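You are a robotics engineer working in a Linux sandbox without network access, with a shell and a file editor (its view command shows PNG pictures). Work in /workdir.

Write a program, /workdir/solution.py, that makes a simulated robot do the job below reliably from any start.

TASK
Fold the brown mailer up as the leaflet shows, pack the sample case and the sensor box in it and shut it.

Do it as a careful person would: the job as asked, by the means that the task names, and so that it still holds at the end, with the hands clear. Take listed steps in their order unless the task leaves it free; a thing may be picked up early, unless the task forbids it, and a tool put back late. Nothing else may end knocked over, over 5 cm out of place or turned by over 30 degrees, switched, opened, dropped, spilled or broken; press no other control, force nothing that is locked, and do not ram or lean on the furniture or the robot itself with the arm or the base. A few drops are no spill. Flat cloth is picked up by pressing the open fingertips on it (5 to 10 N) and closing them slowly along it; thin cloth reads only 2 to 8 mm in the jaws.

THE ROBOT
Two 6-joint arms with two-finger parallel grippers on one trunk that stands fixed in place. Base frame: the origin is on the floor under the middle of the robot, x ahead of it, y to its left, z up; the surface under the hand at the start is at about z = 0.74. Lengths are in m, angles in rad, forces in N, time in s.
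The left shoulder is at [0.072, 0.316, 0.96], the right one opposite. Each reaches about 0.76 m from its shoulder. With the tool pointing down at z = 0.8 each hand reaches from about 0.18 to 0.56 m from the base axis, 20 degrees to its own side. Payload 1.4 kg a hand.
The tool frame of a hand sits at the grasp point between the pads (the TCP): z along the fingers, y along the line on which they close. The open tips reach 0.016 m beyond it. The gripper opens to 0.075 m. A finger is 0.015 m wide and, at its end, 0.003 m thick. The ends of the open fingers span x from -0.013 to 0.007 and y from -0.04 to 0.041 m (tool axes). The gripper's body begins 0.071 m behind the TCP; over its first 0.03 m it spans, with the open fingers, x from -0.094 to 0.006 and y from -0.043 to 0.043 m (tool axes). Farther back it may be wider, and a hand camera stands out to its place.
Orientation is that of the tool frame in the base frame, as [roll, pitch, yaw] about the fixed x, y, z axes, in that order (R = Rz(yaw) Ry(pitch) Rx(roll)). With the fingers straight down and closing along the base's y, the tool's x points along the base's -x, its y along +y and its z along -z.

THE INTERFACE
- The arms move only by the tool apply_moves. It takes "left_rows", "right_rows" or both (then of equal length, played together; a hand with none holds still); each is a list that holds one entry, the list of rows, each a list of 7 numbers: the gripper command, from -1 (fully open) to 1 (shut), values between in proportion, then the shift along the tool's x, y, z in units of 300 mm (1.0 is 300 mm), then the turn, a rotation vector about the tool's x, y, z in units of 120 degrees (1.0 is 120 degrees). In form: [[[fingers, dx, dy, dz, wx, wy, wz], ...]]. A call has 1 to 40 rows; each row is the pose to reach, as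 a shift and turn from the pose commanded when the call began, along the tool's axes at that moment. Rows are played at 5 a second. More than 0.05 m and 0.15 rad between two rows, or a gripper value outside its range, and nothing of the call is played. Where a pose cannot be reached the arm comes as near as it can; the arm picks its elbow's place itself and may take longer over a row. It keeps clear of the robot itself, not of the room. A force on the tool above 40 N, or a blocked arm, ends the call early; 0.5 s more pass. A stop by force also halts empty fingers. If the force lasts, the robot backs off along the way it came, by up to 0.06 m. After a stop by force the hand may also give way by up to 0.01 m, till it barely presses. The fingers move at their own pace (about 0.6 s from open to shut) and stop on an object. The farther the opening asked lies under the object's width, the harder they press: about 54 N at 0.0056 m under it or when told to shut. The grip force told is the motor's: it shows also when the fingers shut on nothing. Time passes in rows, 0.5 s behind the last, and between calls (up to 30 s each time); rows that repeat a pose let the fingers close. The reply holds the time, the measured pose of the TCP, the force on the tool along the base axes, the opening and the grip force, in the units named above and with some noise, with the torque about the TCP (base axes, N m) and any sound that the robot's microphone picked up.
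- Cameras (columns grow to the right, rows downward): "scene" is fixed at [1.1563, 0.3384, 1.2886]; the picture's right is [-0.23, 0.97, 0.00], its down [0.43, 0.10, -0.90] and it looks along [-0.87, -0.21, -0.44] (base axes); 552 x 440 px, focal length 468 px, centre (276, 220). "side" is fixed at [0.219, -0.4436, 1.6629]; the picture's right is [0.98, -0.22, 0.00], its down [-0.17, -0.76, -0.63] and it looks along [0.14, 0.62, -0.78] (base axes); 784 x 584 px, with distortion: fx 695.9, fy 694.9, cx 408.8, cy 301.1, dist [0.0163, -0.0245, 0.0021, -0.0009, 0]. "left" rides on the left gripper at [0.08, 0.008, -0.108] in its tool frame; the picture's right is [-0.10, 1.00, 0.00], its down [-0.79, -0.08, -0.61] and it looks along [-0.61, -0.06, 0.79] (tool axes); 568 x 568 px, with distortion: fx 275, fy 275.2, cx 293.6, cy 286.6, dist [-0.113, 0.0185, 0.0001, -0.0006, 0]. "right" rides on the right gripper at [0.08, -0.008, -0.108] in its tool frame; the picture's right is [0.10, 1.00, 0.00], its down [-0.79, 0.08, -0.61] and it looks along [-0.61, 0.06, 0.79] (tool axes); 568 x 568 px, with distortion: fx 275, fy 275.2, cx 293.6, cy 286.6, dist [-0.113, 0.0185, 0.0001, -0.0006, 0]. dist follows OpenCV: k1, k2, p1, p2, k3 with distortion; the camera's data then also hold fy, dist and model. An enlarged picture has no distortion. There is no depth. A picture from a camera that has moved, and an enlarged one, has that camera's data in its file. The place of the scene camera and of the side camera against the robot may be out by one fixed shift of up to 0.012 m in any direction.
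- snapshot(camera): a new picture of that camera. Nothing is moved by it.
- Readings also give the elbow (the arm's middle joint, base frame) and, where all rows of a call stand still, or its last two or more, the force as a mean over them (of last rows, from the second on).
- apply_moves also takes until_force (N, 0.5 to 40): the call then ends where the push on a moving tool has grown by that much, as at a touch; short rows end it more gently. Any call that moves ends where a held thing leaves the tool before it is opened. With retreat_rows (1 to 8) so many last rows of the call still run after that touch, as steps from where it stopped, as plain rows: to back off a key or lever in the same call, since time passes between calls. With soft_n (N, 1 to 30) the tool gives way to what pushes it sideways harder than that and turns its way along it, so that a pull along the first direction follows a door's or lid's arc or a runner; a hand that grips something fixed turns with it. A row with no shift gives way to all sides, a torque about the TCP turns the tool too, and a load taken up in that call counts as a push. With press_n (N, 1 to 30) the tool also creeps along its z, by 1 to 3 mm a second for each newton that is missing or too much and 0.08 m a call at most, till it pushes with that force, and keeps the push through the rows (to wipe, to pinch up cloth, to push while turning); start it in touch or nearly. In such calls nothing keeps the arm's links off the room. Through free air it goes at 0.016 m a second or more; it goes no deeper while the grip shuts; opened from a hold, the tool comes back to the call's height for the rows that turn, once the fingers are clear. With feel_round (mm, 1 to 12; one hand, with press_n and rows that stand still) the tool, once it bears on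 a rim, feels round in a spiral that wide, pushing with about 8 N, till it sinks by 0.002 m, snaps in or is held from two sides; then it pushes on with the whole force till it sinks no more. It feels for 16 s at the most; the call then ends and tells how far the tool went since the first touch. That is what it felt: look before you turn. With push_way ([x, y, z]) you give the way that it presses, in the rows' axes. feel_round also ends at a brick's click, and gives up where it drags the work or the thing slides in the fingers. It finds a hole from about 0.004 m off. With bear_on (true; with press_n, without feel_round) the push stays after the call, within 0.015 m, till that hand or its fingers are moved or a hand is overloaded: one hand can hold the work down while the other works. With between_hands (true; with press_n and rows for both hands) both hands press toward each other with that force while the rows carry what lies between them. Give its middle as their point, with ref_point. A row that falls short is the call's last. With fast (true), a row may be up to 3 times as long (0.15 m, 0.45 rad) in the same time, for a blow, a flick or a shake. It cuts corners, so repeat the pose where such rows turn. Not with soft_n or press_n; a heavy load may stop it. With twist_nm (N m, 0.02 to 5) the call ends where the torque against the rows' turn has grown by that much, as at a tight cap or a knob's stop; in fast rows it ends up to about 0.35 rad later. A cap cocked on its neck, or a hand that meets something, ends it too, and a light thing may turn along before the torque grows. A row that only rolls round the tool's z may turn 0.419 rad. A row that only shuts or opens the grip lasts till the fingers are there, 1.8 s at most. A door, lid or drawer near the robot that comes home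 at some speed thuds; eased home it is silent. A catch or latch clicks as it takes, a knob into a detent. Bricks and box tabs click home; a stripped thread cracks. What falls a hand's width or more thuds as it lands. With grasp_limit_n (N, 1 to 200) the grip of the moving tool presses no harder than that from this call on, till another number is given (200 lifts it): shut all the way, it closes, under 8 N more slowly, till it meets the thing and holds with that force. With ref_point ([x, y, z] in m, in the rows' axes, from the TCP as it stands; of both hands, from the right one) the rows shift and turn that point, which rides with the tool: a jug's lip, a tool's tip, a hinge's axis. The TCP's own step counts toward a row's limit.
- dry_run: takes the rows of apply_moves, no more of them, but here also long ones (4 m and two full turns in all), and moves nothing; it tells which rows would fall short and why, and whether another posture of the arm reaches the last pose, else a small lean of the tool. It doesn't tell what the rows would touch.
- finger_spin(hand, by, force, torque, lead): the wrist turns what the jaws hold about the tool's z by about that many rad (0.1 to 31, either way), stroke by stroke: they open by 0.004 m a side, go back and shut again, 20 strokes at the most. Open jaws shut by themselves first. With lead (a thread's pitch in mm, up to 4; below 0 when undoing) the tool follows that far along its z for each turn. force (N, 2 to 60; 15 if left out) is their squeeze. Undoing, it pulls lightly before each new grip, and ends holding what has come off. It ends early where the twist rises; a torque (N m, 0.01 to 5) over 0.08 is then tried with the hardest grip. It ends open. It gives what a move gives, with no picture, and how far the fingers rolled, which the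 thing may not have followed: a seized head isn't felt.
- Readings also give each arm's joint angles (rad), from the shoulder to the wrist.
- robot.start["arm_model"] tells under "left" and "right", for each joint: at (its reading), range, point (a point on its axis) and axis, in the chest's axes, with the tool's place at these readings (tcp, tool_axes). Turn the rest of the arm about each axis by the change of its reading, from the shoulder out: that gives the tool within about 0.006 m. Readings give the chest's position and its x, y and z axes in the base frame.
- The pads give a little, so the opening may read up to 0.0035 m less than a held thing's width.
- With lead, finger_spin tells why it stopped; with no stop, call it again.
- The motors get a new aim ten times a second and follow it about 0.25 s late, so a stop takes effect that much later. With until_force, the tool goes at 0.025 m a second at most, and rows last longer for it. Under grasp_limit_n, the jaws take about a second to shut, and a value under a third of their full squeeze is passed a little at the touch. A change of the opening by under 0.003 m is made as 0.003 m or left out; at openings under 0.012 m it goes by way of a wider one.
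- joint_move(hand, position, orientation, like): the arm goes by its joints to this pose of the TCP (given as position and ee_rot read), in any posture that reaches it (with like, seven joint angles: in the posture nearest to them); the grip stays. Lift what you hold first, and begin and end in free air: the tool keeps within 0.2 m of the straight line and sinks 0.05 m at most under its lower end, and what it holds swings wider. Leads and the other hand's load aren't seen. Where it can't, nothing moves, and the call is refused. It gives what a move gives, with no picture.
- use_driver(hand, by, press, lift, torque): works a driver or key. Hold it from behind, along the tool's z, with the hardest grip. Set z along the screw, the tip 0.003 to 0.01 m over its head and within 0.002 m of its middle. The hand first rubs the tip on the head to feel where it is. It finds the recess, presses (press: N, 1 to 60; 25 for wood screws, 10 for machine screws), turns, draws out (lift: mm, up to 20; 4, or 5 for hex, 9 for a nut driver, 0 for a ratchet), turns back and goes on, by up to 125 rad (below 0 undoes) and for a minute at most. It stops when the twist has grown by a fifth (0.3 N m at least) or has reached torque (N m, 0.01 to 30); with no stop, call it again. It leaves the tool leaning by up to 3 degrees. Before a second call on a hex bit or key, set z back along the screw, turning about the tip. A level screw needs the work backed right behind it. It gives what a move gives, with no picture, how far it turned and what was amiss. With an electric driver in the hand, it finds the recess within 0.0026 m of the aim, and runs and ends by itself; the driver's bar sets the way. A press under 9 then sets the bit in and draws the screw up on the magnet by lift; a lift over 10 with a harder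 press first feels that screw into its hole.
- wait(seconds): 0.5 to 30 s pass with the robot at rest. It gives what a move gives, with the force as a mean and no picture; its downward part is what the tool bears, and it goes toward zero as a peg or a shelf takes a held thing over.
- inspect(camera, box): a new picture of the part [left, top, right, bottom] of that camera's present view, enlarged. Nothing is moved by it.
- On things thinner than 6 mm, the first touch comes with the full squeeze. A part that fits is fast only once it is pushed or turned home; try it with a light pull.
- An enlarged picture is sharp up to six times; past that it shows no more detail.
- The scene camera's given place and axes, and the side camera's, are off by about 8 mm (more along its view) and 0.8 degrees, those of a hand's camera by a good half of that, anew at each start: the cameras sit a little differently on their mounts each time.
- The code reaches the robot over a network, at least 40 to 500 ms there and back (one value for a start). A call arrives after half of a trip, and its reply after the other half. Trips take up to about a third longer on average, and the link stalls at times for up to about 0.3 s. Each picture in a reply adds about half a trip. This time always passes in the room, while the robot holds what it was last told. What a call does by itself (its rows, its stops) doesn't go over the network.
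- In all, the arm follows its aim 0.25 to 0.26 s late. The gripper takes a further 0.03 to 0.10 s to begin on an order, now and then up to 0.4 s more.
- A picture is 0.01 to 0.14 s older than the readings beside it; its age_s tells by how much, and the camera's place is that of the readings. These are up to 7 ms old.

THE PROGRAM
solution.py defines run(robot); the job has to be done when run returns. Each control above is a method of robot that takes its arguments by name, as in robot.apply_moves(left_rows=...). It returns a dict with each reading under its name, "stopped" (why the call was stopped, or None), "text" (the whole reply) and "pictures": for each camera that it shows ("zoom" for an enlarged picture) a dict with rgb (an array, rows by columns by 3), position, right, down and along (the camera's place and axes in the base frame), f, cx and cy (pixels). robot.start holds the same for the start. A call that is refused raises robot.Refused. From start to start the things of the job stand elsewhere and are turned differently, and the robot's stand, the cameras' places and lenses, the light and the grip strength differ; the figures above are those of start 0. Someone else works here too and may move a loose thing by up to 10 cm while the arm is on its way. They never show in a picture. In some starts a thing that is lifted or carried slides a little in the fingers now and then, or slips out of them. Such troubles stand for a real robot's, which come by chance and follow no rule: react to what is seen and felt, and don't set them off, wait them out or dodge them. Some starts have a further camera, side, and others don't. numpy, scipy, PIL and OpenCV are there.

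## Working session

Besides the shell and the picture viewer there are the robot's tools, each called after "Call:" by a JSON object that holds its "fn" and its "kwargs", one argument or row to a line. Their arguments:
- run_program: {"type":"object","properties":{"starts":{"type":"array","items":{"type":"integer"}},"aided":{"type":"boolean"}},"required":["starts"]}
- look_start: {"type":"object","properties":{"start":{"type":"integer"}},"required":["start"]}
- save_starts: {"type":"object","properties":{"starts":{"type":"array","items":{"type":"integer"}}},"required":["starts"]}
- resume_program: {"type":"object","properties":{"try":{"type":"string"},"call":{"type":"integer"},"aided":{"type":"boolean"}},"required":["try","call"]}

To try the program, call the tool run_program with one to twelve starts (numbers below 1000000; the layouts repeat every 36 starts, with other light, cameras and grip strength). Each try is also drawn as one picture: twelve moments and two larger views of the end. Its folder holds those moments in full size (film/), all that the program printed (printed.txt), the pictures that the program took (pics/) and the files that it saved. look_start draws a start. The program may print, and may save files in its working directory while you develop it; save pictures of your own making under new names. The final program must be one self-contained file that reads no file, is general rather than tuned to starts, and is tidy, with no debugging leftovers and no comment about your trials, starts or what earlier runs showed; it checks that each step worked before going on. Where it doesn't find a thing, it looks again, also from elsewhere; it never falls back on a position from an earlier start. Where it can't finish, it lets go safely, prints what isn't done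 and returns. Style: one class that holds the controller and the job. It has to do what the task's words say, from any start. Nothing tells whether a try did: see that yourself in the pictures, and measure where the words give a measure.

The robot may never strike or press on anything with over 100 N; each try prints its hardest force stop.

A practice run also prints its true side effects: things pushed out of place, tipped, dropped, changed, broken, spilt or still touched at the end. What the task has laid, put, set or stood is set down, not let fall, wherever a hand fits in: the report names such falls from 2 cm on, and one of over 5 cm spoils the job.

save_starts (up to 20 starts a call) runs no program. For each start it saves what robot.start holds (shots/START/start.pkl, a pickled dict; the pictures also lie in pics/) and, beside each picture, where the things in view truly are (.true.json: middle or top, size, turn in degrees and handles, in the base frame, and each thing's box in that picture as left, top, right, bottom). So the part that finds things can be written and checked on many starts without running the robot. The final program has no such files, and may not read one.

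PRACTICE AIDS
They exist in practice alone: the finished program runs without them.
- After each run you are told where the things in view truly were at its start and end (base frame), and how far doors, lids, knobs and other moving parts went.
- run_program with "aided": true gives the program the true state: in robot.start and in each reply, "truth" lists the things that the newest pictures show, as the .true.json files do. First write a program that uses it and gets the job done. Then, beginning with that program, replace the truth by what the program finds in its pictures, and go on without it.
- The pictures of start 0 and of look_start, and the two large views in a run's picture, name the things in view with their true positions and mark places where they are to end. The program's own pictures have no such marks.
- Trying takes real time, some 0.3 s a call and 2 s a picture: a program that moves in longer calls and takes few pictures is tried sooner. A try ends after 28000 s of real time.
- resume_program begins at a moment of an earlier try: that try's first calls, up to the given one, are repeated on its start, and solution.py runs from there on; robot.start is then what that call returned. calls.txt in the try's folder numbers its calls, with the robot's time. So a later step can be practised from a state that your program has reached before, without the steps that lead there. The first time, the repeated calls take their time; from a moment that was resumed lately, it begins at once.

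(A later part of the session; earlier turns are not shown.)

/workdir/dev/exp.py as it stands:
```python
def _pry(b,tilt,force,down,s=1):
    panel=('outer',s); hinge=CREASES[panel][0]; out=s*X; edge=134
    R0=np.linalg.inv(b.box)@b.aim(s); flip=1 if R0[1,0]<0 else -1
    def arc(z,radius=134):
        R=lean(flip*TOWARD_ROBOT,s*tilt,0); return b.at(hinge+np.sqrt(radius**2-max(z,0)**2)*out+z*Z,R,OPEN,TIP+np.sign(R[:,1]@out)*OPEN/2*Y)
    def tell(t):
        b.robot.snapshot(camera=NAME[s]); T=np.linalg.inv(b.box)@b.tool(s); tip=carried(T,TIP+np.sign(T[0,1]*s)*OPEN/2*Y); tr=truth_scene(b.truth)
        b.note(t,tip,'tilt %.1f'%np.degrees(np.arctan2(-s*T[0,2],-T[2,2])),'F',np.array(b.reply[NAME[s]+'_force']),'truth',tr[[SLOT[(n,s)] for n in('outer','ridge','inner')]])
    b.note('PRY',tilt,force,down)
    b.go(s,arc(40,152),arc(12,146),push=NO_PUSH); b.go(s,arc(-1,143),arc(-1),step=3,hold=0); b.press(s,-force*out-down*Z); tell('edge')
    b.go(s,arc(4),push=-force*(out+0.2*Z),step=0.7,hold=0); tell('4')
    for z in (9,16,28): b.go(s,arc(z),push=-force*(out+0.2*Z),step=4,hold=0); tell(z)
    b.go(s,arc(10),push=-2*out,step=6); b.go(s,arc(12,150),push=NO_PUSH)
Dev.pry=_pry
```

```bash
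cd /workdir; cat src/e_walls.py src/f_pack.py src/g_shut.py; cat dev/harness.py; cat dev/sum.sh dev/l.sh
```

```text
    # ------------------------------------------------------------ the walls

    def crank(self, wall, goal, x=None, ear_from=80, depth=38, along=35):
        """With the right hand on its ear, turn the front or back wall up to an angle, bringing the mailer to x.

        The mailer is moved late, when the lid has risen clear of what stands behind it.
        """
        def way(pinch):
            return [pinch(*angles) for angles in np.linspace((ear_from, self.value(wall)), (91, goal), 9)[1:]]

        def poses():
            return self.toward(x, 8, 3) if x else [self.box] * 8

        ear, start = (wall + ' ear', RIGHT), self.value(wall)
        pinches = (self.by_ear(ear, lean_by, 1, depth, along) for lean_by in range(-40, 60, 6))
        pinch = self.choose(pinches, lambda pinch: {
            RIGHT: [pinch(ear_from, start, 56, 30), pinch(ear_from, start), *self.along(way(pinch), poses())[3::4]]}, np.inf)
        if pinch is None:
            raise RuntimeError(f'the {wall} wall is out of reach')
        self.take(RIGHT, pinch, ear_from, start, back=30)
        self.haul({RIGHT: way(pinch)}, poses(), push={RIGHT: -5 * Z}, step=8)
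        self.rep(RIGHT,'top')
        self.expect({wall: goal}, 4)
        return pinch

    def crease_wall(self, wall, goal, x):
        rest = 0.55 * goal - 5
        if self.value(wall) > rest - 7 and abs(self.value('mailer')[0] - x) < 12:
            return
        self.retire(LEFT)
        pinch = self.crank(wall, goal, x)
        self.go(RIGHT, pinch(90, 0.85 * goal), pinch(90, 0.7 * goal), step=10, hold=0)
        self.release(RIGHT, pinch(90, rest + 2), back=30)
        self.expect({wall: rest}, 4)
        self.retire(RIGHT)
        self.sight(RIGHT, {}, {wall: 0})
        if self.value(wall) < rest - 7:
            raise RuntimeError(f'the {wall} wall does not stay up')

    def raise_front(self):
        """Get a finger under the front wall, sweep it up, pinch it, and so bring the mailer to its place."""
        def arc(angle, radius, tilt, z):
            (cos, sin), (ahead, out) = polar(angle), polar(tilt)
            R = frame((-0.27, out, -ahead), X)
            return self.at((72, -66.5 - radius * cos, radius * sin + z), R, OPEN, TIP - np.sign(R[1, 1]) * OPEN / 2 * Y)

        def pinch(angle, gap=0):
            waypoint = self.pinching('front', {'front': angle}, (72, -106.5), (-0.27, 1), (1, 0), gap)
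            return self.shifted(waypoint, folded('front', {'front': angle})[:3, 2] * max(gap / 2 - 1.5, 0))

        hold = self.holder(LEFT, [arc(0, 70, 25, 6), arc(65, 42, 25, 2), pinch(93)], aside=0)
        if hold is None:
            raise RuntimeError('the front wall is out of reach')
        self.approach({LEFT: self.shifted(hold, 25 * Z), RIGHT: arc(0, 72, 10, 70)})
        self.bear_down(LEFT, hold, 25)
        self.doubt('mailer', NUDGED / 2)
        self.sight(RIGHT)
        self.go(RIGHT, arc(0, 72, 25, 25), arc(0, 70, 25, 6), step=12, hold=0)
        self.go(RIGHT, arc(0, 55, 25, 6), arc(10, 50, 25, 4), step=6, hold=0)
        self.go(RIGHT, arc(25, 42, 25, 2), arc(35, 42, 25, 2), step=6, push=(0, 3, 3), hold=0)
        self.peek(RIGHT,'swept')
        self.go(RIGHT, *[arc(angle, 42, 25, 2) for angle in (45, 55, 65)], step=6, push=(0, 5, 2.5))
        self.peek(RIGHT,'swept')
        self.go(RIGHT, *[pinch(65, gap) for gap in (60, 45, 30, 15, 0)], step=4, hold=3)
        self.peek(RIGHT,'pinch')
        self.check_pinch(RIGHT)
        self.go(RIGHT, *map(pinch, (75, 85, 93)), step=6, push=(0, 2, -6))
        self.peek(RIGHT,'up')
        self.trim[RIGHT] = self.lag(RIGHT) * Z
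        self.go(RIGHT, pinch(93), push=-3 * Z)
        self.ease_off(LEFT, 90)
        self.expect({'front': 91}, 3)
        self.expect({('front ear', s): 84 for s in SIDES})
        self.haul({RIGHT: [pinch(93)] * 2}, self.toward(self.tray_x, 2), step=8)
        self.peek(RIGHT,'hauled')
        self.settle(RIGHT, (1, 1, 0))
        self.go(RIGHT, pinch(96), push=-10 * Z, hold=3)
        self.peek(RIGHT,'hauled')

    def straddle(self, s, height=0, roll=0, gap=68):
        """The waypoint at which the slanted edges of the open fingers lie across the top of a side of the mailer."""
        R = about(X, roll) @ lean(-s * X, 30 * s)
        return self.at((107 * s, -gap / 2 - 2, 60 + height), R, gap, np.array([-28, -np.sign(R[1, 1]) * (gap / 2 + 2), -11]))

    def stand_walls(self):
        """Stand the front and back walls up; the left hand keeps them so by bearing on their ears.

        It then spreads its fingers a little, so that the walls don't lean into the way of the side wall.
        """
        self.raise_front()
        self.travel(LEFT, self.straddle(LEFT, 70, 14))
        self.sight(LEFT)
        self.go(LEFT, self.straddle(LEFT, 20, 14))
        self.settle(LEFT, (1, 1, 0))
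        self.go(LEFT, self.straddle(LEFT, 0, 14), step=4, hold=0)
        self.press(LEFT, -12 * Z)
        self.rep(LEFT,'press')
        self.grip(RIGHT, 50, push=NO_PUSH)
        self.go(RIGHT, self.by(RIGHT, (25, 0, 70)))
        self.doubt('front', 4)
        pinch = self.crank('back', 91, None, 75, 30, 43)
        self.go(LEFT, self.straddle(LEFT), turn=2.3, push=-24 * Z, hold=3)
        self.rep(LEFT,'both')
        self.grip(RIGHT, 24, hold=4, push=NO_PUSH)
        self.go(RIGHT, self.by(RIGHT, (0, -5, 50)), self.at((125, -10, 150), lean(TOWARD_ROBOT, 10, -20), 24), step=15)
        self.grip(LEFT, OPEN)
        self.expect({'front': 89, 'back': 90}, 2)
        self.expect({ear: 84 for ear in EARS})
        for panel in TOP:
            self.doubt(panel, 3)
        self.sight(RIGHT)
        if min(self.value('front'), self.value('back')) < 83:
            raise RuntimeError('the walls do not stand')

    def astride(self, s, x, z, tilt, gap):
        """The waypoint that has the inner fingertip at x, z over a side of the mailer, the wrist tilted outward."""
        R = frame((-s * polar(tilt)[1], 0.34, -polar(tilt)[0]), TOWARD_ROBOT)
        return self.at((s * x, -12, z), R, gap, TIP - np.sign(s * R[0, 1]) * gap / 2 * Y)

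    def roll_side(self, s):
        """Turn a side wall up and roll its inner half over the ears; a slanted finger presses the ridge down."""
        def finger(*where):
            return self.astride(s, *where)

        def on_wall(outer, fold, tilt, gap, off=1):
            x, _, z = carried(folded(('inner', s), side_wall(s, outer, fold)), (198 * s, 0, -off))
            return finger(s * x, z, tilt, gap)

        self.travel(s, finger(215, 170, 20, 45))
        self.doubt('mailer', NUDGED / 2)
        self.sight(s)
        if self.value(('ridge', s)) + self.value(('inner', s)) < 50:
            self.go(s, finger(225, 90, 42, 45), step=30, hold=0)
            self.go(s, on_wall(self.value(('outer', s)), 7, 42, 45, 8), step=15, hold=0)
            self.go(s, on_wall(65, 10, 42, 45), on_wall(80, 14, 45, 48), on_wall(91, 20, 48, 50), step=8)
            self.rep(s,'upright')
            self.go(s, *[on_wall(91, fold, 55, 52) for fold in (28, 36, 45)], step=6, push=(-3 * s, 0, -4))
        else:
            self.go(s, finger(125, 140, 42, OPEN), finger(118, 85, 42, OPEN), hold=0)
            self.go(s, finger(95, 86, 42, OPEN), finger(56, 102, 42, OPEN), step=8)
            self.peek(s,'upright')
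            self.go(s, finger(80, 70, 55, 56), step=6, push=(-3 * s, 0, -2))
        self.peek(s,'level')
        self.go(s, finger(86, 60, 58, 52), step=4, push=(-3 * s, 0, -5), hold=0)
        self.press(s, (-4 * s, 0, -14))
        self.peek(s,'ridge')
        self.go(s, finger(86, 57, 30, 44), finger(86, 48, 5, 36), step=5, push=(-s, 0, -5), hold=0)
        self.peek(s,'past')
        self.go(s, finger(84, 26, 0, 39), step=4, push=-4 * Z)
        self.rep(s,'deep')

    def push_tabs(self, s):
        """Squeeze a rolled side wall together, and bear down with a grip so light that the pads drag its tabs home."""
        self.go(s, self.astride(s, 89, 26, 0, 31), self.astride(s, 93, 26, 0, 23), self.astride(s, 105, 26, 0, 0),
                step=30, hold=5, push=NO_PUSH)
        for _ in range(4):
            self.grip(s, 0, hold=5, grasp_limit_n=16)
            self.note('grip',self.read_gap(s),self.reply[NAME[s]+'_finger_force'])
            if self.read_gap(s) < 9.8 and self.reply[NAME[s] + '_finger_force'] < 25:
                break
            self.grip(s, self.read_gap(s) + 5, hold=2, grasp_limit_n=200)
            self.grip(s, 0, hold=5)
        self.heard, height = '', self.fingertip(s)[2]
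        for force, squeeze in ((24, 16), (34, 16), (34, 10)):
            if 'click' not in self.heard and self.fingertip(s)[2] > height - 12:
                self.go(s, self.by(s), push=(4 * s, force / 4, -force), hold=5, grasp_limit_n=squeeze)
                self.peek(s,force); self.note(self.reply[NAME[s]+'_force'],self.reply[NAME[s]+'_finger_force'],self.fingertip(s)[2])
        self.go(s, self.astride(s, 105, self.fingertip(s)[2], 0, 0), push=NO_PUSH, hold=2)
        self.grip(s, 30, grasp_limit_n=200)
        self.go(s, self.astride(s, 90, 95, 0, 30), hold=0)

    def seat(self, s):
        """Bear down on a rolled side wall, which presses its tabs home and holds the mailer."""
        self.travel(s, self.straddle(s, 40, gap=64), self.straddle(s, 22, gap=64))
        self.go(s, self.straddle(s, 8, gap=64), step=5, hold=0)
        self.press(s, -26 * Z, hold=4)
        self.peek(s,'seat'); self.note(self.reply[NAME[s]+'_force'])

    def unseat(self, s):
        self.press(s, NO_PUSH)
        self.go(s, self.by(s, (0, -10, 50)), self.by(s, (40 * s, -20, 100)))

    def latch(self, s):
        """Roll a side wall in and lock it, while the other hand holds the mailer."""
        for _ in range(3):
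            self.roll_side(s)
            self.push_tabs(s)
            self.expect(side_wall(s, 90, 90), 3)
            self.expect({(ear, s): 90 for ear in ('front ear', 'back ear')}, 1)
            for panel in TOP:
                self.doubt(panel, 2)
            self.seat(s)
            self.unseat(s)
            self.sight(s, {}, side_wall(s, 48, 54))
            if self.value(('outer', s)) > 80:
                held = {name: angle for name, angle in TRAY.items() if name[-1] != -s}
                self.locked.update(held)
                return self.expect(held, 0.5)
        raise RuntimeError(f'the {NAME[s]} side wall does not stay locked')

    def fold_tray(self):
        """Stand the front and back walls up, and lock the side walls over their ears."""
        if not self.locked:
            if not self.lies_at(self.wall_x, 10):
                self.place_blank()
            self.crease_wall('back', 63, self.wall_x)
            self.crease_wall('front', 42, self.wall_x)
            self.stand_walls()
            self.latch(RIGHT)
        self.seat(RIGHT)
        if self.push[LEFT].any():
            self.unseat(LEFT)
        self.latch(LEFT)
        self.unseat(RIGHT)

    # ------------------------------------------------------------ packing

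    def spans(self, item):
        """The least and the greatest x and y of an item in the mailer's frame."""
        corners = footprint(item, np.linalg.inv(self.box) @ planar(*self.value(item)))
        return corners.min(0), corners.max(0)

    def inside(self, item):
        low, high = self.spans(item)
        return (low > (-103, -68)).all() and (high < (103, 68)).all()

    def check_tray(self, s):
        """Look into the mailer from above, and find again any item that should be there and isn't seen."""
        items = [item for item in ITEMS if self.inside(item)]
        self.travel(s, self.at((25 * s, -35, 105), lean(s * X, 5 * s, -18), OPEN))
        self.doubt('mailer', NUDGED / 2)
        for item in items:
            self.doubt(item, (3, 3, 3, 0))
        seen = self.sight(s)
        for item in items:
            if (seen[item] or 0) < 0.5:
                self.find_item(item)

    def lay(self, item, front, tilt):
        """Lay an item in the mailer with its front edge first, the hand leaning clear of the lid."""
        s, hold = self.pick(item, upright=True)
        if hold[2, 2] > -0.999:
            return self.park(item, s, hold)
        turned = planar(0, ITEMS[item][1] / 2, 0 if s * hold[0, 0] > 0 else 180) @ hold
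        x = np.clip(8 * s - turned[0, 3], -12, 12)

        def tilted(z, ahead=0, aside=0):
            return self.box @ pose(about(X, tilt), (x + aside * s, front - ahead, CARD + z)) @ turned

        start = pose(p=30 * Z) @ self.aim(s)
        self.carry(s, item, start, step=10)
        self.carry(s, item, *self.swing(s, start, tilted(30, front + 45, 250)))
        self.carry(s, item, tilted(88, front + 45, 225), tilted(88, front + 30), tilted(60, 6), tilted(24))
        self.settle(s, (1, 1, 0))
        self.carry(s, item, tilted(1), step=4, push=-Z)
        self.rep(s,'down')
        self.grip(s, ITEMS[item][1] + 7, hold=4, push=NO_PUSH, grasp_limit_n=200)
        self.believe(item, (*flat(self.box @ planar(x, front + ITEMS[item][1] / 2, 0)), CARD), (4, 4, 3, 0.01))
        self.go(s, self.by(s, (0, -8, 46)), self.by(s, (0, -25, 100)), step=10, hold=0)
        self.check_tray(s)

    def nudge(self, s, item, back):
        """Push an item in the mailer toward the front wall, till its far edge is at y = back."""
        (left, _), (right, now) = self.spans(item)

        def behind(y, z):
            return self.at((np.clip((left + right) / 2, -25, 25), y, z), lean(s * X, 0, -18), 0)

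        self.go(s, behind(now - 10, 90), behind(now + 5, 50), behind(now + 13, 25), step=15)
        self.settle(s, (1, 1, 0))
        self.go(s, behind(now + 13, 11), behind(back + 7, 11), step=4, hold=2)
        self.rep(s,'nudged')
        self.believe(item, (*flat(self.box @ planar((left + right) / 2, back - ITEMS[item][1] / 2, 0)), CARD), (3, 5, 4, 0.01))
        self.go(s, behind(back + 12, 40), behind(back - 10, 100), hold=0)
        self.check_tray(s)

    def stow(self, item, front, tilt, back=None):
        for _ in range(5):
            if not self.inside(item):
                self.lay(item, front, tilt)
            elif back is not None and self.spans(item)[1][1] > back + 6:
                self.nudge(LEFT, item, back)
            else:
                self.note(item,*self.spans(item))
                return
        raise RuntimeError(f'the {item} does not come to lie in its place')

    def pack(self):
        """The sample case goes in front and the sensor box behind it, both clear of where the flaps will go."""
        self.retire(RIGHT)
        self.stow('sample case', -25, 10, back=3)
        self.retire(LEFT)
        self.stow('sensor box', 15, 20)

    # ------------------------------------------------------------ the lid

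    def crease_flap(self):
        """Pinch the flap and bend it forward."""
        def pinch(angle, gap=0, back=0):
            angles = {**TRAY, 'lid': self.value('lid'), 'flap': angle}
            return self.pinching('flap', angles, (45, 299), (-0.5, -0.87), (1, 0), gap, back)

        for item in ITEMS:
            self.forget(item)
        start = self.value('flap')
        self.take(RIGHT, pinch, start, back=50)
        self.go(RIGHT, *[self.shifted(pinch(start + (84 - start) * k), 25 * k * Y) for k in np.arange(1, 9) / 8],
                push=-4 * Z, step=8)
        self.peek(RIGHT,'top')
        self.state[SCENE][:3] = flat(self.box @ pose(p=15 * Y))
        self.doubt('mailer', NUDGED * 2)
        self.release(RIGHT, pinch(46), 40, 50)
        self.expect({'flap': 44}, 5)
        self.doubt('lid', 4)
        self.sight(RIGHT, {}, {'flap': 20})

    def by_wing(self, s, angle, lid, gap=0, back=0):
        """The waypoint for a hand that pinches a wing from its tip, its camera toward the lid's hinge."""
        way = np.array([-s, -1]) * polar(37 + max(0, lid - 31))
        return self.pinching(('wing', s), {**TRAY, 'lid': lid, ('wing', s): angle}, (144 * s, 215.4), way, (0, -1), gap, back)

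    def fold_wings(self):
        """Pinch both wings, fold them forward and lower the lid till they are between the side walls."""
        def now(gap=0, back=0):
            return {s: self.by_wing(s, self.value(('wing', s)), self.value('lid'), gap, back) for s in SIDES}

        self.approach(now(50, 45))
        self.doubt('mailer', NUDGED / 2)
        for s in SIDES:
            self.sight(s)
        self.move({s: [waypoint] for s, waypoint in now(50).items()}, step=12, hold=0)
        self.move({s: [waypoint] for s, waypoint in now().items()}, hold=4)
        for s in SIDES:
            self.rep(s,'pinch')
            self.check_pinch(s)
        stops = {s: np.linspace((self.value(('wing', s)), self.value('lid')), (94, 0), 10)[1:] for s in SIDES}
        self.haul({s: [self.by_wing(s, *stop) for stop in stops[s]] for s in SIDES}, self.toward(410, 9), step=8)
        self.peek(RIGHT,'folded')
        self.move({s: [self.by_wing(s, 94, lid) for lid in range(7, 36, 7)] for s in SIDES},
                  dict.fromkeys(SIDES, -2 * Z), step=6)
        self.peek(RIGHT,'lowered')
        self.go(RIGHT, self.by_wing(RIGHT, 91, 35, 14), hold=4, push=NO_PUSH)
        self.go(RIGHT, self.by_wing(RIGHT, 89, 32, 14, 36))
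        self.expect({'lid': 31, **dict.fromkeys(WINGS, 90)}, 4)
        self.doubt('flap', 4)

    def on_flap(self, lid, flap, radius, tilt, off=0, x=-10, gap=0):
        """The waypoint with the right hand's nearer fingertip on the outside of the flap."""
        T, R = folded('flap', {**TRAY, 'lid': lid, 'flap': flap}), lean(X, 32, -tilt)
        return self.at(carried(T, (x, 261.3 + radius, -off)), R, gap, TIP + 4 * X - np.sign(R[1, 1]) * gap / 2 * Y)

    def on_lid(self, lid, radius, tilt, x, gap):
        """The waypoint with the right hand's farther fingertip on the outside of the lid."""
        T, R = folded('lid', {**TRAY, 'lid': lid}), lean(X, 32, -tilt)
        return self.at(carried(T, (x, 131.4 + radius, 0)), R, gap, TIP + 4 * X + np.sign(R[1, 1]) * (gap / 2 + 2) * Y)

    def lower_lid(self):
        """The right hand takes the lid over from the left and bends it down so far that it keeps the wings in."""
        def finger(lid, off=0):
            return self.on_flap(lid, self.value('flap') + 5, 15, 10, off)

        self.go(RIGHT, self.by(RIGHT, (50, 0, 70), 0))
        self.travel(RIGHT, self.shifted(finger(self.value('lid'), 35), 75 * X))
        self.sight(RIGHT)
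        lid = self.value('lid')
        self.go(RIGHT, finger(lid, 25), finger(lid, 10), hold=0)
        self.go(RIGHT, finger(lid + 1), step=4, push=-4 * Z, hold=2)
        self.peek(RIGHT,'on')
        self.go(LEFT, self.by_wing(LEFT, 92, lid, 16), hold=4, push=NO_PUSH)
        self.go(LEFT, self.by_wing(LEFT, 90, lid - 3, 16, 36), hold=0)
        self.go(LEFT, self.by(LEFT, (-70, 0, 15)))
        self.go(RIGHT, *map(finger, np.linspace(lid, 62, 6)[1:]), step=6, push=-2 * Z)
        self.peek(RIGHT,'down')
        self.go(RIGHT, self.by(RIGHT, 50 * Z), self.by(RIGHT, (75, 0, 60)), push=NO_PUSH)
        self.expect({'lid': 36, 'flap': 43}, 4)
        self.doubt('mailer', NUDGED)
        self.sight(RIGHT)

    def back_up(self):
        """Stand the left hand's fingers on the table against the back wall, so that the box cannot slide away."""
        R = lean(TOWARD_ROBOT, -40)
        self.travel(LEFT, self.at((-140, 105, 60), R, 0), self.at((-48, 92, 15), R, 0), step=25)
        self.go(LEFT, self.at((-48, 82, 6), R, 0), self.at((-48, 73, 5), R, 0), step=4)
        self.settle(LEFT, (0, 1, 0))
        self.press(LEFT, -14 * Z)
        self.rep(LEFT,'backed')
        self.doubt('mailer', NUDGED)

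    def tuck(self):
        """Straddle the flap's crease; one finger bends the flap in behind the front wall, the other lowers the lid."""
        def finger(lid, flap, radius=42, off=0):
            tilt = np.degrees(np.arcsin((radius * polar(flap)[1] + 3) / 54)) + lid - 90
            return self.on_flap(lid, flap, radius, max(8, tilt), off, -58, 52)

        self.back_up()
        self.sight(RIGHT)
        lid, flap = self.value('lid'), self.value('flap')
        self.travel(RIGHT, finger(lid, flap, off=25))
        self.go(RIGHT, finger(lid, flap, off=3), step=8)
        self.go(RIGHT, finger(lid + 4, 70), finger(lid + 6, 95), push=(0, 2.5, -1), step=4, hold=0)
        self.go(RIGHT, finger(lid + 10, 118), finger(52, 124), push=(0, 3.5, -2), step=4, hold=2)
        self.settle(RIGHT, (0, 1, 1))
        self.peek(RIGHT,'bent')
        self.expect({'lid': 50, 'flap': 120}, 7)
        self.look(RIGHT, {}, {'flap': 95}, {'flap': 60})
        if self.value('flap') < 105:
            raise RuntimeError('the flap slipped off the finger')
        self.go(RIGHT, finger(60, 124), finger(67, 121), finger(73, 118, 38), push=(0, 2.5, -5), step=4, hold=2)
        self.settle(RIGHT, (0, 1, 1))
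        self.peek(RIGHT,'in')
        self.go(RIGHT, self.on_lid(74, 78, 10, -58, 64), self.on_lid(78, 80, 0, -58, OPEN), push=-4 * Z, step=5)
        self.go(RIGHT, self.on_lid(90, 80, 0, -58, OPEN), push=-12 * Z, step=4, hold=3)
        self.peek(RIGHT,'pressed')
        self.ease_off(RIGHT)
        self.ease_off(LEFT, 5)
        self.go(LEFT, self.by(LEFT, (-20, 20, 10)), self.by(LEFT, (-90, 30, 60)))
        self.expect({'lid': 90, 'flap': 90}, 3)

    def shut(self):
        """Fold the wings and the flap, tuck them in, and see that the lid stays down."""
        if self.value('lid') < 50:
            if self.value('flap') < 35:
                self.crease_flap()
            if min(map(self.value, WINGS)) < 75:
                self.fold_wings()
                self.lower_lid()
            self.tuck()
        for s in SIDES:
            self.retire(s)
        self.doubt('mailer', NUDGED)
        for s in SIDES:
            self.sight(s, {}, {'lid': 80, 'flap': 92}, {'lid': 70, 'flap': 35}, {'lid': 50, 'flap': 55})
        if self.value('lid') < 86 or self.value('flap') < 80:
            raise RuntimeError('the lid is not shut')

    # ------------------------------------------------------------ the job

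    def work(self):
        steps = [('find the things', self.survey, 1), ('clear the things out of the way', self.clear_away, 4),
                 ('crease the blank', self.crease_blank, 6), ('fold the mailer up', self.fold_tray, 4),
                 ('pack the things', self.pack, 5), ('shut the lid', self.shut, 4)]
        try:
            while steps:
                self.attempt(*steps[0])
                del steps[0]
            print('The mailer is folded, packed and shut.')
        except (RuntimeError, self.robot.Refused) as mishap:
            print(f'Stopped: {mishap}. Still to do:', ', '.join(what for what, *_ in steps) + '.')
            self.let_go()

# ================= development harness (not part of the final program)
import pickle,os,time,traceback,json
np.set_printoptions(precision=1,suppress=True,linewidth=200)
def hinge_name(n):
    n=n.replace('brown mailer ',''); s=1 if n.startswith('right') else -1
    for k,v in (('tuck flap','flap'),('wing',('wing',s)),('lid','lid'),('front ear',('front ear',s)),('back ear',('back ear',s)),('outer',('outer',s)),('top',('ridge',s)),('inner',('inner',s)),('front wall','front'),('back wall','back')):
        if k in n: return v
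def short(n): return n[:5] if isinstance(n,str) else 'rl'[n[1]<0]+''.join(w[0] for w in n[0].split())
def truth_scene(things,scene=None):
    sc=np.full(SCENE_SIZE,np.nan) if scene is None else scene.copy()
    for t in things:
        c=np.array(t.get('centre',[0,0,0]))*1e3
        if t['name']=='brown mailer': sc[:3]=c[0],c[1],t['yaw']
        elif t['name'] in ITEMS: sc[SLOT[t['name']]]=c[0],c[1],t['yaw'],t['foot_top_z'][0]*1e3-TABLE
        elif 'now' in t: sc[SLOT[hinge_name(t['name'])]]=t['now']
    return sc
class Spy:
    def __init__(s,robot,dev): s.robot=robot; s.dev=dev; s.start=robot.start; s.Refused=robot.Refused
    def __getattr__(s,name):
        def call(**k):
            d=s.dev; d.n+=1; r=getattr(s.robot,name)(**k)
            for l in r['text'].split('\n'):
                if l.startswith(('stopped','heard','left hand','right hand')): d.note('   >',l[:200])
            d.truth=r.get('truth',[])
            return r
        return call
class Dev(Packer):
    def __init__(s,robot):
        s.log=open('log.txt','a'); s.n=0; s.told={}; s.bias=None; s.tell=True
        s.robot=Spy(robot,s)
        if not FROM: Packer.__init__(s,s.robot)
    def note(s,*a): print(s.n,*[round(float(x),2) if isinstance(x,(float,np.floating)) else x for x in a],file=s.log,flush=True)
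    def save(s,name):
        d={k:v for k,v in s.__dict__.items() if k not in('robot','log','views','skip')}; d['reply']={k:v for k,v in s.reply.items() if k!='pictures'}
        pickle.dump(d,open(f'{name}.pkl','wb')); s.note('CHECKPOINT',name,'t',s.reply['clock'],'real %.0f'%(time.time()-T0),'cpu %.0f'%time.process_time())
    def shoot(s,h):
        p=Packer.shoot(s,h); p['dev']=d=dict(h=h,n=s.n,reply=dict({k:v for k,v in s.reply.items() if k!='pictures'},truth=s.truth),pic={k:v for k,v in p.items() if k not in('light','tint','card','clear','rgb','white','red','blue','green','hand','stance')},jpg=cv2.imencode('.png',p['rgb'])[1],**{k:pickle.loads(pickle.dumps(getattr(s,k))) for k in('state','cov','sent','push','grey','joints','gap','heading','mount')})
        os.makedirs('looks',exist_ok=True); pickle.dump(d,open(f'looks/{s.n:04d}.pkl','wb')); return p
    def look(s,h,*g,picture=None,**k):
        picture=picture or s.shoot(h); c0=s.camera(picture); b0=s.box; d=picture['dev']; d.update(state=s.state.copy(),cov=s.cov.copy(),guesses=g,kw=k); s.shot=d['reply']
        seen=Packer.look(s,h,*g,picture=picture,**k); d.update(after=s.state.copy()); pickle.dump(d,open(f'looks/{d["n"]:04d}.pkl','wb'))
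        tr=truth_scene(s.shot.get('truth',[])); sc=s.scene; txt=[]
        tip=lambda c,b:carried(np.linalg.inv(b)@c@np.linalg.inv(s.mount[h]),TIP)
        txt.append(f'd{tip(s.camera(picture),s.box)-tip(c0,b0)} box{sc[:3]}')
        if np.isfinite(tr[0]):
            e=sc[:3]-tr[:3]; e[2]=wrapped(e[2]); txt.append(f'e{e}')
        for n in HINGES:
            i=SLOT[n]; bad=abs(sc[i]-tr[i])>3
            if bad or abs(sc[i]-s.told.get(n,0))>2.5: txt.append(f'{short(n)}={sc[i]:.0f}'+(f'!{tr[i]:.0f}' if bad else '')+(f'({seen[n]:.1f})' if seen[n] is not None else '(-)')); s.told[n]=sc[i]
        for n in ITEMS:
            i=SLOT[n]
            if sc[i][0]>0 and seen[n] is not None and (np.linalg.norm(sc[i]-s.told.get(n,0))>1.5):
                e=(sc[i]-tr[i])[:3]; e[2]=wrapped(e[2],180); txt.append(f'{short(n)}{sc[i][:3]}({seen[n]:.1f})'+(f'e{e}' if np.isfinite(e[0]) else '')); s.told[n]=sc[i].copy()
        s.note('look',NAME[h][0],'%.2f'%seen['mailer'],*txt); return seen
    def play(s,rows,options):
        n=len(rows[min(rows)]); worst={}
        for k in range(n):
            A={h:balls(h,inverse(h,rows[h][k][0] if h in rows else s.sent[h]),rows[h][k][1] if h in rows else s.gap[h]) for h in SIDES}
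            worst['arms']=min(worst.get('arms',99),from_arm(A[1],A[-1])+4)
            for h in rows: worst['body']=min(worst.get('body',99),from_body(h,A[h])); worst['limit']=min(worst.get('limit',99),1000*leeway(inverse(h,rows[h][k][0]))+1)
        bad={k:round(v) for k,v in worst.items() if v<10}
        if bad: s.note('TIGHT',[NAME[h] for h in rows],bad)
        Packer.play(s,rows,options)
    def route(s,h,goal,gap):
        r=Packer.route(s,h,goal,gap)
        if r[1]>5: s.note('ROUTE lacks',NAME[h],r[1])
        return r
    def find_fingertips(s,h,p):
        k=Packer.find_fingertips(s,h,p); s.note('tips',k,s.state[FLAWS[h]][28:31]); return k
    def peek(s,h,tag=''):
        s.robot.snapshot(camera=NAME[h]); s.rep(h,tag)
    def rep(s,h,tag=''):
        e=s.box[:3,:3].T@(carried(s.tool(h),TIP)-carried(s.aim(h),TIP)); tr=truth_scene(s.truth)
        s.note(tag,NAME[h][0],'err',e,'gap %.1f'%s.read_gap(h),*([f'box{tr[:3]}'] if np.abs(tr[:3]-s.told.get('box',0)).max()>1.5 and not s.told.update(box=tr[:3]) else []),*[f'{short(n)}:{tr[SLOT[n]]:.0f}' for n in HINGES if abs(tr[SLOT[n]]-s.told.get(n,0))>3])
def _wrap(name):
    def f(s,*a,**k):
        if name in s.skip: return
        s.note('==',name,*a); r=getattr(Packer,name)(s,*a,**k); s.save(f'{name}{s.n}'); return r
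    setattr(Dev,name,f)
for _n in 'survey clear_away crease_blank stand_walls latch fold_tray pack crease_flap fold_wings lower_lid tuck'.split(): _wrap(_n)
def _let_go(s):
    import sys
    e=sys.exc_info()[1]
    if e is not None: s.note('MISHAP',e,[f.name for f in traceback.extract_tb(e.__traceback__)][1:]); s.save(f'mishap{s.n}')
    Packer.let_go(s)
Dev.let_go=_let_go; Dev.skip=()
def _rest(s,k): s.skip='survey clear_away crease_blank fold_tray pack'.split()[:k]; s.work()
Dev.go_on=_rest
T0=time.time()
def run(robot):
    cv2.setNumThreads(1)
    b=Dev(robot)
    if FROM: b.trim={s:np.zeros(3) for s in SIDES}; b.locked=set(); b.__dict__.update(pickle.load(open('/workdir/runs/'+FROM+'.pkl','rb')))
    try:
        for st in STAGES:
            b.note('==',st); eval('b.'+st); b.save(''.join(c for c in st if c.isalnum() or c in '-_'))
    except Exception:
        b.note(traceback.format_exc()[-900:]); print(traceback.format_exc()[-300:])
# usage: sh dev/sum.sh RUN  -> one-screen summary
for d in runs/$1_*; do echo "## $d $(grep CHECKPOINT $d/log.txt | tail -1 | cut -d' ' -f3-)"; grep -E "MISHAP|ROUTE|stopped|out of reach|Error|near |shove|^[0-9]+ depth${2:+|$2}" $d/log.txt | sed -E "s/\[ +/[/g; s/  +/ /g; s/'//g; s/\[(attempt, )?f, /[/" | cut -c1-${W:-140} | head -${H:-8}; done
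# usage: sh dev/l.sh RUN:START from to [grep -v]
d=runs/$(echo $1 | sed 's/:/_start/'); awk -v a=$2 -v b=$3 '$1+0>=a && $1+0<=b' $d/log.txt | grep -Ev "CHECK|File|~~${4:+|$4}" | sed -E 's/\[ +/[/g; s/ +\]/]/g; s/  +/ /g; s/\. / /g; s/\.\]/]/g; s/ look / /; s/ gap 7[45][.0-9]*//' | cut -c1-${W:-125}
```

View /workdir/start0/pics/000_side.png

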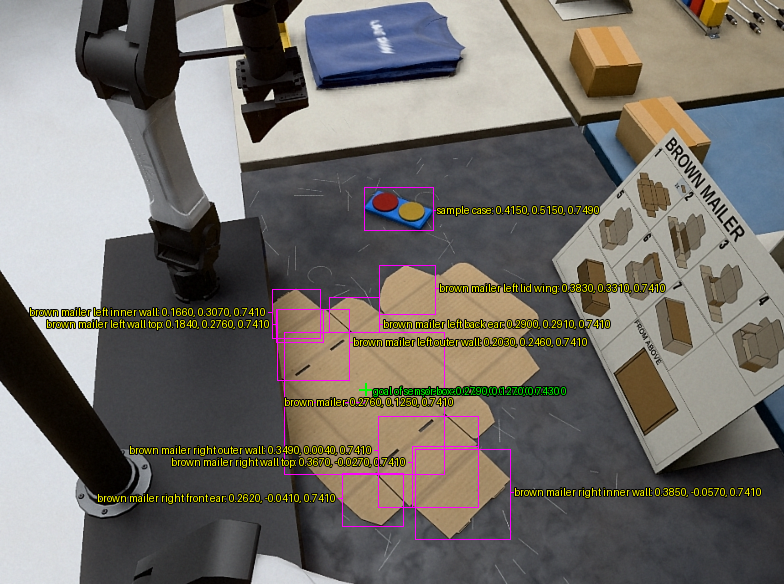

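```bash
cd /workdir; ls tmp | head -80 | tr '\n' ' '; echo; ls runs | tail -20 | tr '\n' ' '; echo; W=150 sh dev/l.sh 098:24 130 260 | head -70
```

```text
a.png beam.py beam2.py c.py c2.py c3.py c4.py c5.py c6.py cal.pkl cal9.pkl calb14.pkl calb30.pkl calb9.pkl ck.py d.py fake g.py geo.py h1.py kin.py kp.py last.sh lay.py lay2.py layouts.pkl mont.py o1.py o2.py o3.py o4.py o5.py off.py rect.py rf.py rf2.py side0.png side1.png side2.png sph.py sum.py t.py t1.py t2.py t3.py tip.py top.py v.py 
087_start34 088_start34 089_start34 090_start34 091_start34 092_start34 093_start34 094_start34 095_start34 096_start34 097_start35 097_start4 098_start0 098_start13 098_start24 098_start27 098_start35 098_start8 099_start24 100_start24 
130 l 0.81 d[-0.3 0.5 -0.1] box[315.4 -3.5 -88.6] e[-9.6 -4.5 -0.6] rfe=68(0.6) rbe=74!66(-) lfe=68(0.9)
135 l 0.83 d[1.4 -0 0.1] box[315.4 -2.5 -88.6] e[-9.6 -4.5 -0.6] rbe=68(0.8)
140 r 0.90 d[1.2 -2.4 -0.1] box[317.3 -1.2 -88.4] e[-7.7 -3.2 -0.4]
142 edge r err [1.3 -2.8 1]
144 pried r err [-6.2 1.8 0.5]
146 swept r err [2.2 -3.2 -3.3]
148 r 0.82 d[0.8 -0.2 -0.1] box[317.1 -0.8 -88.4] e[-7.9 -2.8 -0.4] rbe=63(0.5) rr=-4!-0(-) lfe=72(0.7)
150 r 0.88 d[0.2 0.1 -0] box[317.2 -0.5 -88.4] e[-7.8 -2.5 -0.4]
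152 edge r err [3.5 -3.1 0.5] rr:-0
154 pried r err [-6.5 2.6 0.7]
156 swept r err [1.1 -3.1 -2.7]
158 r 0.81 d[0.3 -0.1 -0.1] box[317 -0.4 -88.4] e[-8 -2.4 -0.4] ro=3(1.0) rr=-4!-1(-)
160 r 0.86 d[0.1 0.1 -0.1] box[316.6 -0.4 -88.3] e[-8.4 -2.4 -0.3] rr=-1(-)
162 edge r err [-0.3 -2.7 1.4]
164 pried r err [-7 2.7 1.8]
166 swept r err [2.1 -2.1 -2.7]
168 r 0.80 d[0.2 -0.2 -0.1] box[316.8 -0.2 -88.3] e[-8.2 -2.2 -0.3] rr=-5!-0(-)
170 r 0.84 d[0.1 -0.1 -0] box[317 -0.1 -88.4] e[-8 -2.1 -0.4] rr=-2(-) lbe=71!68(-)
172 edge r err [4.7 -3.4 0.3] lbe:68
174 pried r err [-5.9 2.3 1.1] lbe:68
176 swept r err [0.7 -3 -2.9] lbe:68
178 r 0.80 d[0.1 -0 -0.1] box[317 -0 -88.4] e[-8 -2 -0.4] rr=-5!-1(-) lbe=71!68(-)
178 MISHAP the outer does not stay up ['f', 'crease_blank', 'crease']
200 l 0.88 d[-0.8 -0.9 -0] box[315.8 1 -88.8] e[-9.2 -2 -0.8] rr=-4!-1(-) lfe=62!69(-) lbe=68(0.3)
200 r 0.93 d[-0.8 0.6 0] box[314.9 0.2 -88.6] e[-10.1 -2.8 -0.6] rr=-4!-1(-) lfe=67(0.9)
200 l 0.87 d[0.6 -0.3 0.1] box[315 0.9 -88.5] e[-10 -2.1 -0.5] rfe=65(0.7) senso[315.6 -407.8 4.9](0.9)e[-13.4 1.2 -1.1]
200 == crease_blank
200 haul ('back ear', 1) 1 85 2 2
203 r 0.90 d[-0.3 -1.3 0] box[316 0.5 -88.4] e[-9 -2.5 -0.4]
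205 pinch r err [-0 -1.2 -0.7] gap 2.2 rbe:74 rr:-1
207 hauled r err [-0.5 -5.9 0] gap 2.2 box[327 1 -88] rbe:85 rr:-1
211 r 0.83 d[0.5 3.9 0.2] box[319.1 -1.6 -88.9] e[-7.9 -1.6 -0.9] rbe=69(0.5) rr=-4!-1(-) lbe=70!67(0.9)
214 l 0.87 d[-0.7 0.1 -0] box[318.9 -2 -89.2] e[-8.1 -2 -1.2] rfe=71!67(1.0) rr=-4!-1(-)
219 r 0.86 d[0.4 -1.2 -0] box[318.9 -1.6 -88.9] e[-8.1 -1.6 -0.9] rfe=73!67(0.9) rr=-4!-0(-)
221 edge r err [3.8 -3.4 0.6] rfe:67 rr:-0 lbe:67
223 pried r err [-6.3 2.9 1] rfe:67 rr:-0 lbe:67
225 swept r err [2.1 -2.2 -2.3] rfe:67 lbe:67
227 r 0.85 d[0.2 0.2 -0] box[318.8 -1.4 -88.9] e[-8.2 -1.4 -0.9] rfe=67(0.7) rr=-5!-0(-) lfe=71(0.7)
229 r 0.87 d[-0.3 -0 -0] box[319 -1.7 -88.9] e[-8 -1.7 -0.9] rr=-2(-)
231 edge r err [-0.3 -3.7 1.1] lbe:67
233 pried r err [-6.2 3 1] lbe:67
235 swept r err [1 -4 -2.9] lbe:67
237 r 0.81 d[0.3 0 -0.1] box[318.9 -1.5 -88.9] e[-8.1 -2.5 -0.9] rbe=66(0.5) rr=-6!-1(-)
239 r 0.85 d[-0 0.1 -0] box[318.9 -1.5 -88.9] e[-8.1 -2.5 -0.9] rr=-3(-) lbe=71!67(-)
241 edge r err [-0 -4.7 0.9] lbe:67
243 pried r err [-5.9 1.7 0.3] lbe:67
245 swept r err [0.9 -3.1 -2.8] lbe:67
247 r 0.81 d[0.1 -0.1 -0] box[318.9 -1.4 -88.9] e[-8.1 -2.4 -0.9] rr=-6!-0(-) lbe=71!67(-)
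249 r 0.85 d[0.1 0.1 -0] box[318.9 -1.3 -88.9] e[-8.1 -2.3 -0.9] lbe=74!67(-)
251 edge r err [1.2 -3.7 0.7] rr:-0 lbe:67
253 pried r err [-6.9 1.5 0.6] rr:-0 lbe:67
255 swept r err [0.3 -1.5 -2.4] lbe:67
257 r 0.81 d[0.1 0.1 0] box[318.8 -1.2 -88.9] e[-8.2 -2.2 -0.9] rr=-6!-0(-) lbe=74!67(-)
257 MISHAP the outer does not stay up ['f', 'crease_blank', 'crease']
```

```bash
cd /workdir; : > dev/exp.py; W=170 sh dev/l.sh 098:27 45 70 | head -30; echo; W=170 sh dev/l.sh 098:8 45 150 'tips' | head -60
```

```text
47 r 0.95 d[-4.2 3.4 0.1] box[539 43.8 94.1] e[-0 0.8 0.1] senso[538.7 -267.7 165.8](1.0)e[1.7 2.3 0.8]
49 grasp r err [0.2 1.9 -3.3] gap 45.0
49 park [460 -360 180]
55 r 0.94 d[0.4 0.2 0.4] box[538.5 43.2 94] e[-0.5 0.2 0] senso[461.6 -359.2 180.5](1.0)e[1.6 2.8 0.5]
56 == crease_blank
56 haul ('back ear', -1) 1 105 23 28
59 l 0.77 d[0.3 -0.2 0.7] box[538.5 43.2 94] e[-0.5 0.2 -0]
63 > stopped in row 2 (left hand): the arm was blocked (hand on something outside); the commanded pose is now the measured one
63 MISHAP a hand met something: stopped in row 2 (left hand): the arm was blocked (hand on something outside); the commanded pose is now the measured one ['f', 'crease_bl

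50 l 0.83 d[-0.3 -0 0.9] box[559.4 210.6 96.9] e[24.4 7.6 -0.1] sampl[440.7 538.3 179.7](0.9)e[28.7 6.3 -0.3]
53 r 0.89 d[4.2 -14.9 2.1] box[554.8 207.6 96.3] e[19.8 4.6 -0.7] senso[721.1 -136.3 38.2](1.0)e[17.1 3.7 -0.8]
55 grasp r err [2.5 0.3 0.9] gap 46.5
55 park [460 -390 30]
61 r 0.44 d[1 0.4 1.3] box[554.6 207.2 96.4] e[19.6 4.2 -0.6] senso[461.4 -390.3 30](1.0)e[19.4 4.7 -0]
62 == crease_blank
62 haul ('back ear', -1) 1 85 15 30
65 l 0.88 d[1.7 2.3 0.1] box[554.9 206.6 96.5] e[19.9 3.6 -0.5]
70 r 0.91 d[4.1 -3.9 0.2] box[551.6 203.1 96.9] e[16.6 0.1 -0.1]
72 edge r err [2 4.2 3]
74 pried r err [-6.2 2.9 -9.4] lbe:25
76 swept r err [-3.5 -3.3 3.4] lbe:128
78 r 0.77 d[-1.3 0.8 -0.2] box[552 204 96.8] e[17 1 -0.2] lbe=67(0.6)
83 r 0.79 d[0.2 0 -0.1] box[552.2 203.8 96.7] e[17.2 0.8 -0.3]
85 pinch r err [0.4 0.4 0.1] gap 2.0 lbe:74
86 TIGHT ['right'] {'limit': -71}
87 hauled r err [-3.2 0.7 0.7] gap 2.0 box[463 61 177] lbe:85
87 TIGHT ['right'] {'limit': -71}
88 TIGHT ['right'] {'limit': -71}
89 TIGHT ['right'] {'limit': -71}
91 r 0.35 d[0 0 0] box[471 59.9 177.1] e[24 2.9 0.1]
91 MISHAP the mailer is not where it was ['f', 'crease_blank', 'place_blank', 'sight']
91 TIGHT ['right'] {'limit': -70}
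92 TIGHT ['right'] {'limit': -71}
93 TIGHT ['right'] {'limit': -50}
113 l 0.91 d[0.9 0.6 -0.2] box[469.7 60.9 176.7] e[22.7 3.9 -0.3] lo=3(-) li=-3(1.0)
113 l 0.93 d[-1.3 0.6 0.3] box[469.2 61.1 176.8] e[22.2 4.1 -0.2]
113 r 0.88 d[-1.2 -0.1 -0.8] box[468.8 61 176.8] e[21.8 4 -0.2] lbe=63(0.9) sampl[437.7 534.7 179.4](0.7)e[25.7 2.7 -0.6]
113 == crease_blank
113 shove [468.8 61 176.8]
117 down r err [0.6 -0 2.7] gap 0.0 box[447 57 177]
118 shoved r err [2.4 6.9 2.6] gap 0.0 box[445 89 -179]
124 r 0.94 d[-6.1 -1 0] box[463.5 94.9 -179.2] e[19.5 3.9 -0.2]
125 l 0.95 d[2.1 0.2 0] box[464.9 94.7 -179.4] e[20.9 3.7 -0.4] lbe=67(0.9)
125 shove [464.9 94.7 -179.4]
129 down l err [3.2 -1.6 1.2] gap 0.0 box[444 91 -179]
130 shoved l err [0.2 -6.2 0.5] gap 0.0 box[444 15 -165]
136 r 0.93 d[0.4 -4.9 -0.2] box[465.4 16.5 -164.4] e[21.4 4.5 -0.4] lbe=64(0.9)
137 l 0.92 d[-0.3 0.8 0.1] box[465.1 16.8 -164.4] e[21.1 4.8 -0.4]
137 haul ('back ear', 1) 1 85 13 13
140 l 0.91 d[-0.2 -0.4 0.2] box[465.2 16.7 -164.5] e[21.2 4.7 -0.5]
143 > stopped in row 4 (left hand): the arm was blocked (hand on something outside); the commanded pose is now the measured one
143 MISHAP a hand met something: stopped in row 4 (left hand): the arm was blocked (hand on something outside); the commanded pose is now the measured one ['f', 'crease_b
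```

```bash
cd /workdir; cat tmp/v.py tmp/ck.py; cat dev/ed.py; ls runs/098_start27 runs/098_start27/film; sed -n 1,5p runs/098_start27/calls.txt | cut -c1-200; sed -n 58,66p runs/098_start27/calls.txt | cut -c1-250
```

```text
import sys
exec(''.join(open(f'/workdir/src/{n}.py').read() for n in('a_base','b_see','c_ctl'))); exec(open('/workdir/dev/vis.py').read())
ims=[]
for n in sys.argv[2:]:
    b,h,p=restore(glob.glob(f'/workdir/runs/{sys.argv[1].replace(":","_start") if ":" in sys.argv[1] else sys.argv[1]+"_*"}/looks/{int(n):04d}.pkl')[0]); b.state=b.d.get('after',b.state)
    ims.append(overlay(p,b.camera(p),b.scene))
sheet(ims,min(len(ims),2 if len(ims)==4 else 3),int(os.environ.get('PW',568)))
import sys
exec(''.join(open(f'/workdir/src/{n}.py').read() for n in('a_base','b_see','c_ctl','d_job','e_fold','e_walls','f_pack','g_shut'))); exec(open('/workdir/dev/vis.py').read())
class Q(Packer):
    tell=True
    def note(s,*a): print(*a)
def ck(p):
    b=Q.__new__(Q); b.locked=set(); b.__dict__.update(pickle.load(open(f'/workdir/runs/{p.replace(":","_start")}.pkl','rb'))); return b
def sub(p,*pairs):
    t=open(p).read()
    for a,b in zip(pairs[::2],pairs[1::2]):
        assert t.count(a)==1,(p,a,t.count(a)); t=t.replace(a,b)
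    open(p,'w').write(t)
def cut(p,a,b,new):
    t=open(p).read(); i=t.index(a); j=t.index(b,i) if b else len(t); open(p,'w').write(t[:i]+new+t[j:])
A,B,C,D,E,W,F,G=('/workdir/src/'+n+'.py' for n in('a_base','b_see','c_ctl','d_job','e_fold','e_walls','f_pack','g_shut'))
runs/098_start27:
calls.txt
clear_away56.pkl
film
film.png
log.txt
looks
mishap119.pkl
mishap147.pkl
mishap175.pkl
mishap203.pkl
mishap63.pkl
mishap91.pkl
pics
printed.txt
solution.py
survey34.pkl
work.pkl

runs/098_start27/film:
00_0s.png
01_28s.png
02_47s.png
03_75s.png
04_96s.png
05_131s.png
06_156s.png
07_198s.png
08_262s.png
09_359s.png
10_456s.png
11_596s.png
1 2.1 s apply_moves
2 4.8 s apply_moves
3 8.1 s apply_moves
4 8.3 s snapshot
5 12.4 s apply_moves
58 150.2 s apply_moves
59 150.4 s snapshot
60 152.0 s apply_moves
61 153.7 s apply_moves
62 155.1 s apply_moves
63 156.1 s apply_moves
64 157.6 s apply_moves
65 159.3 s apply_moves
66 162.3 s apply_moves
```

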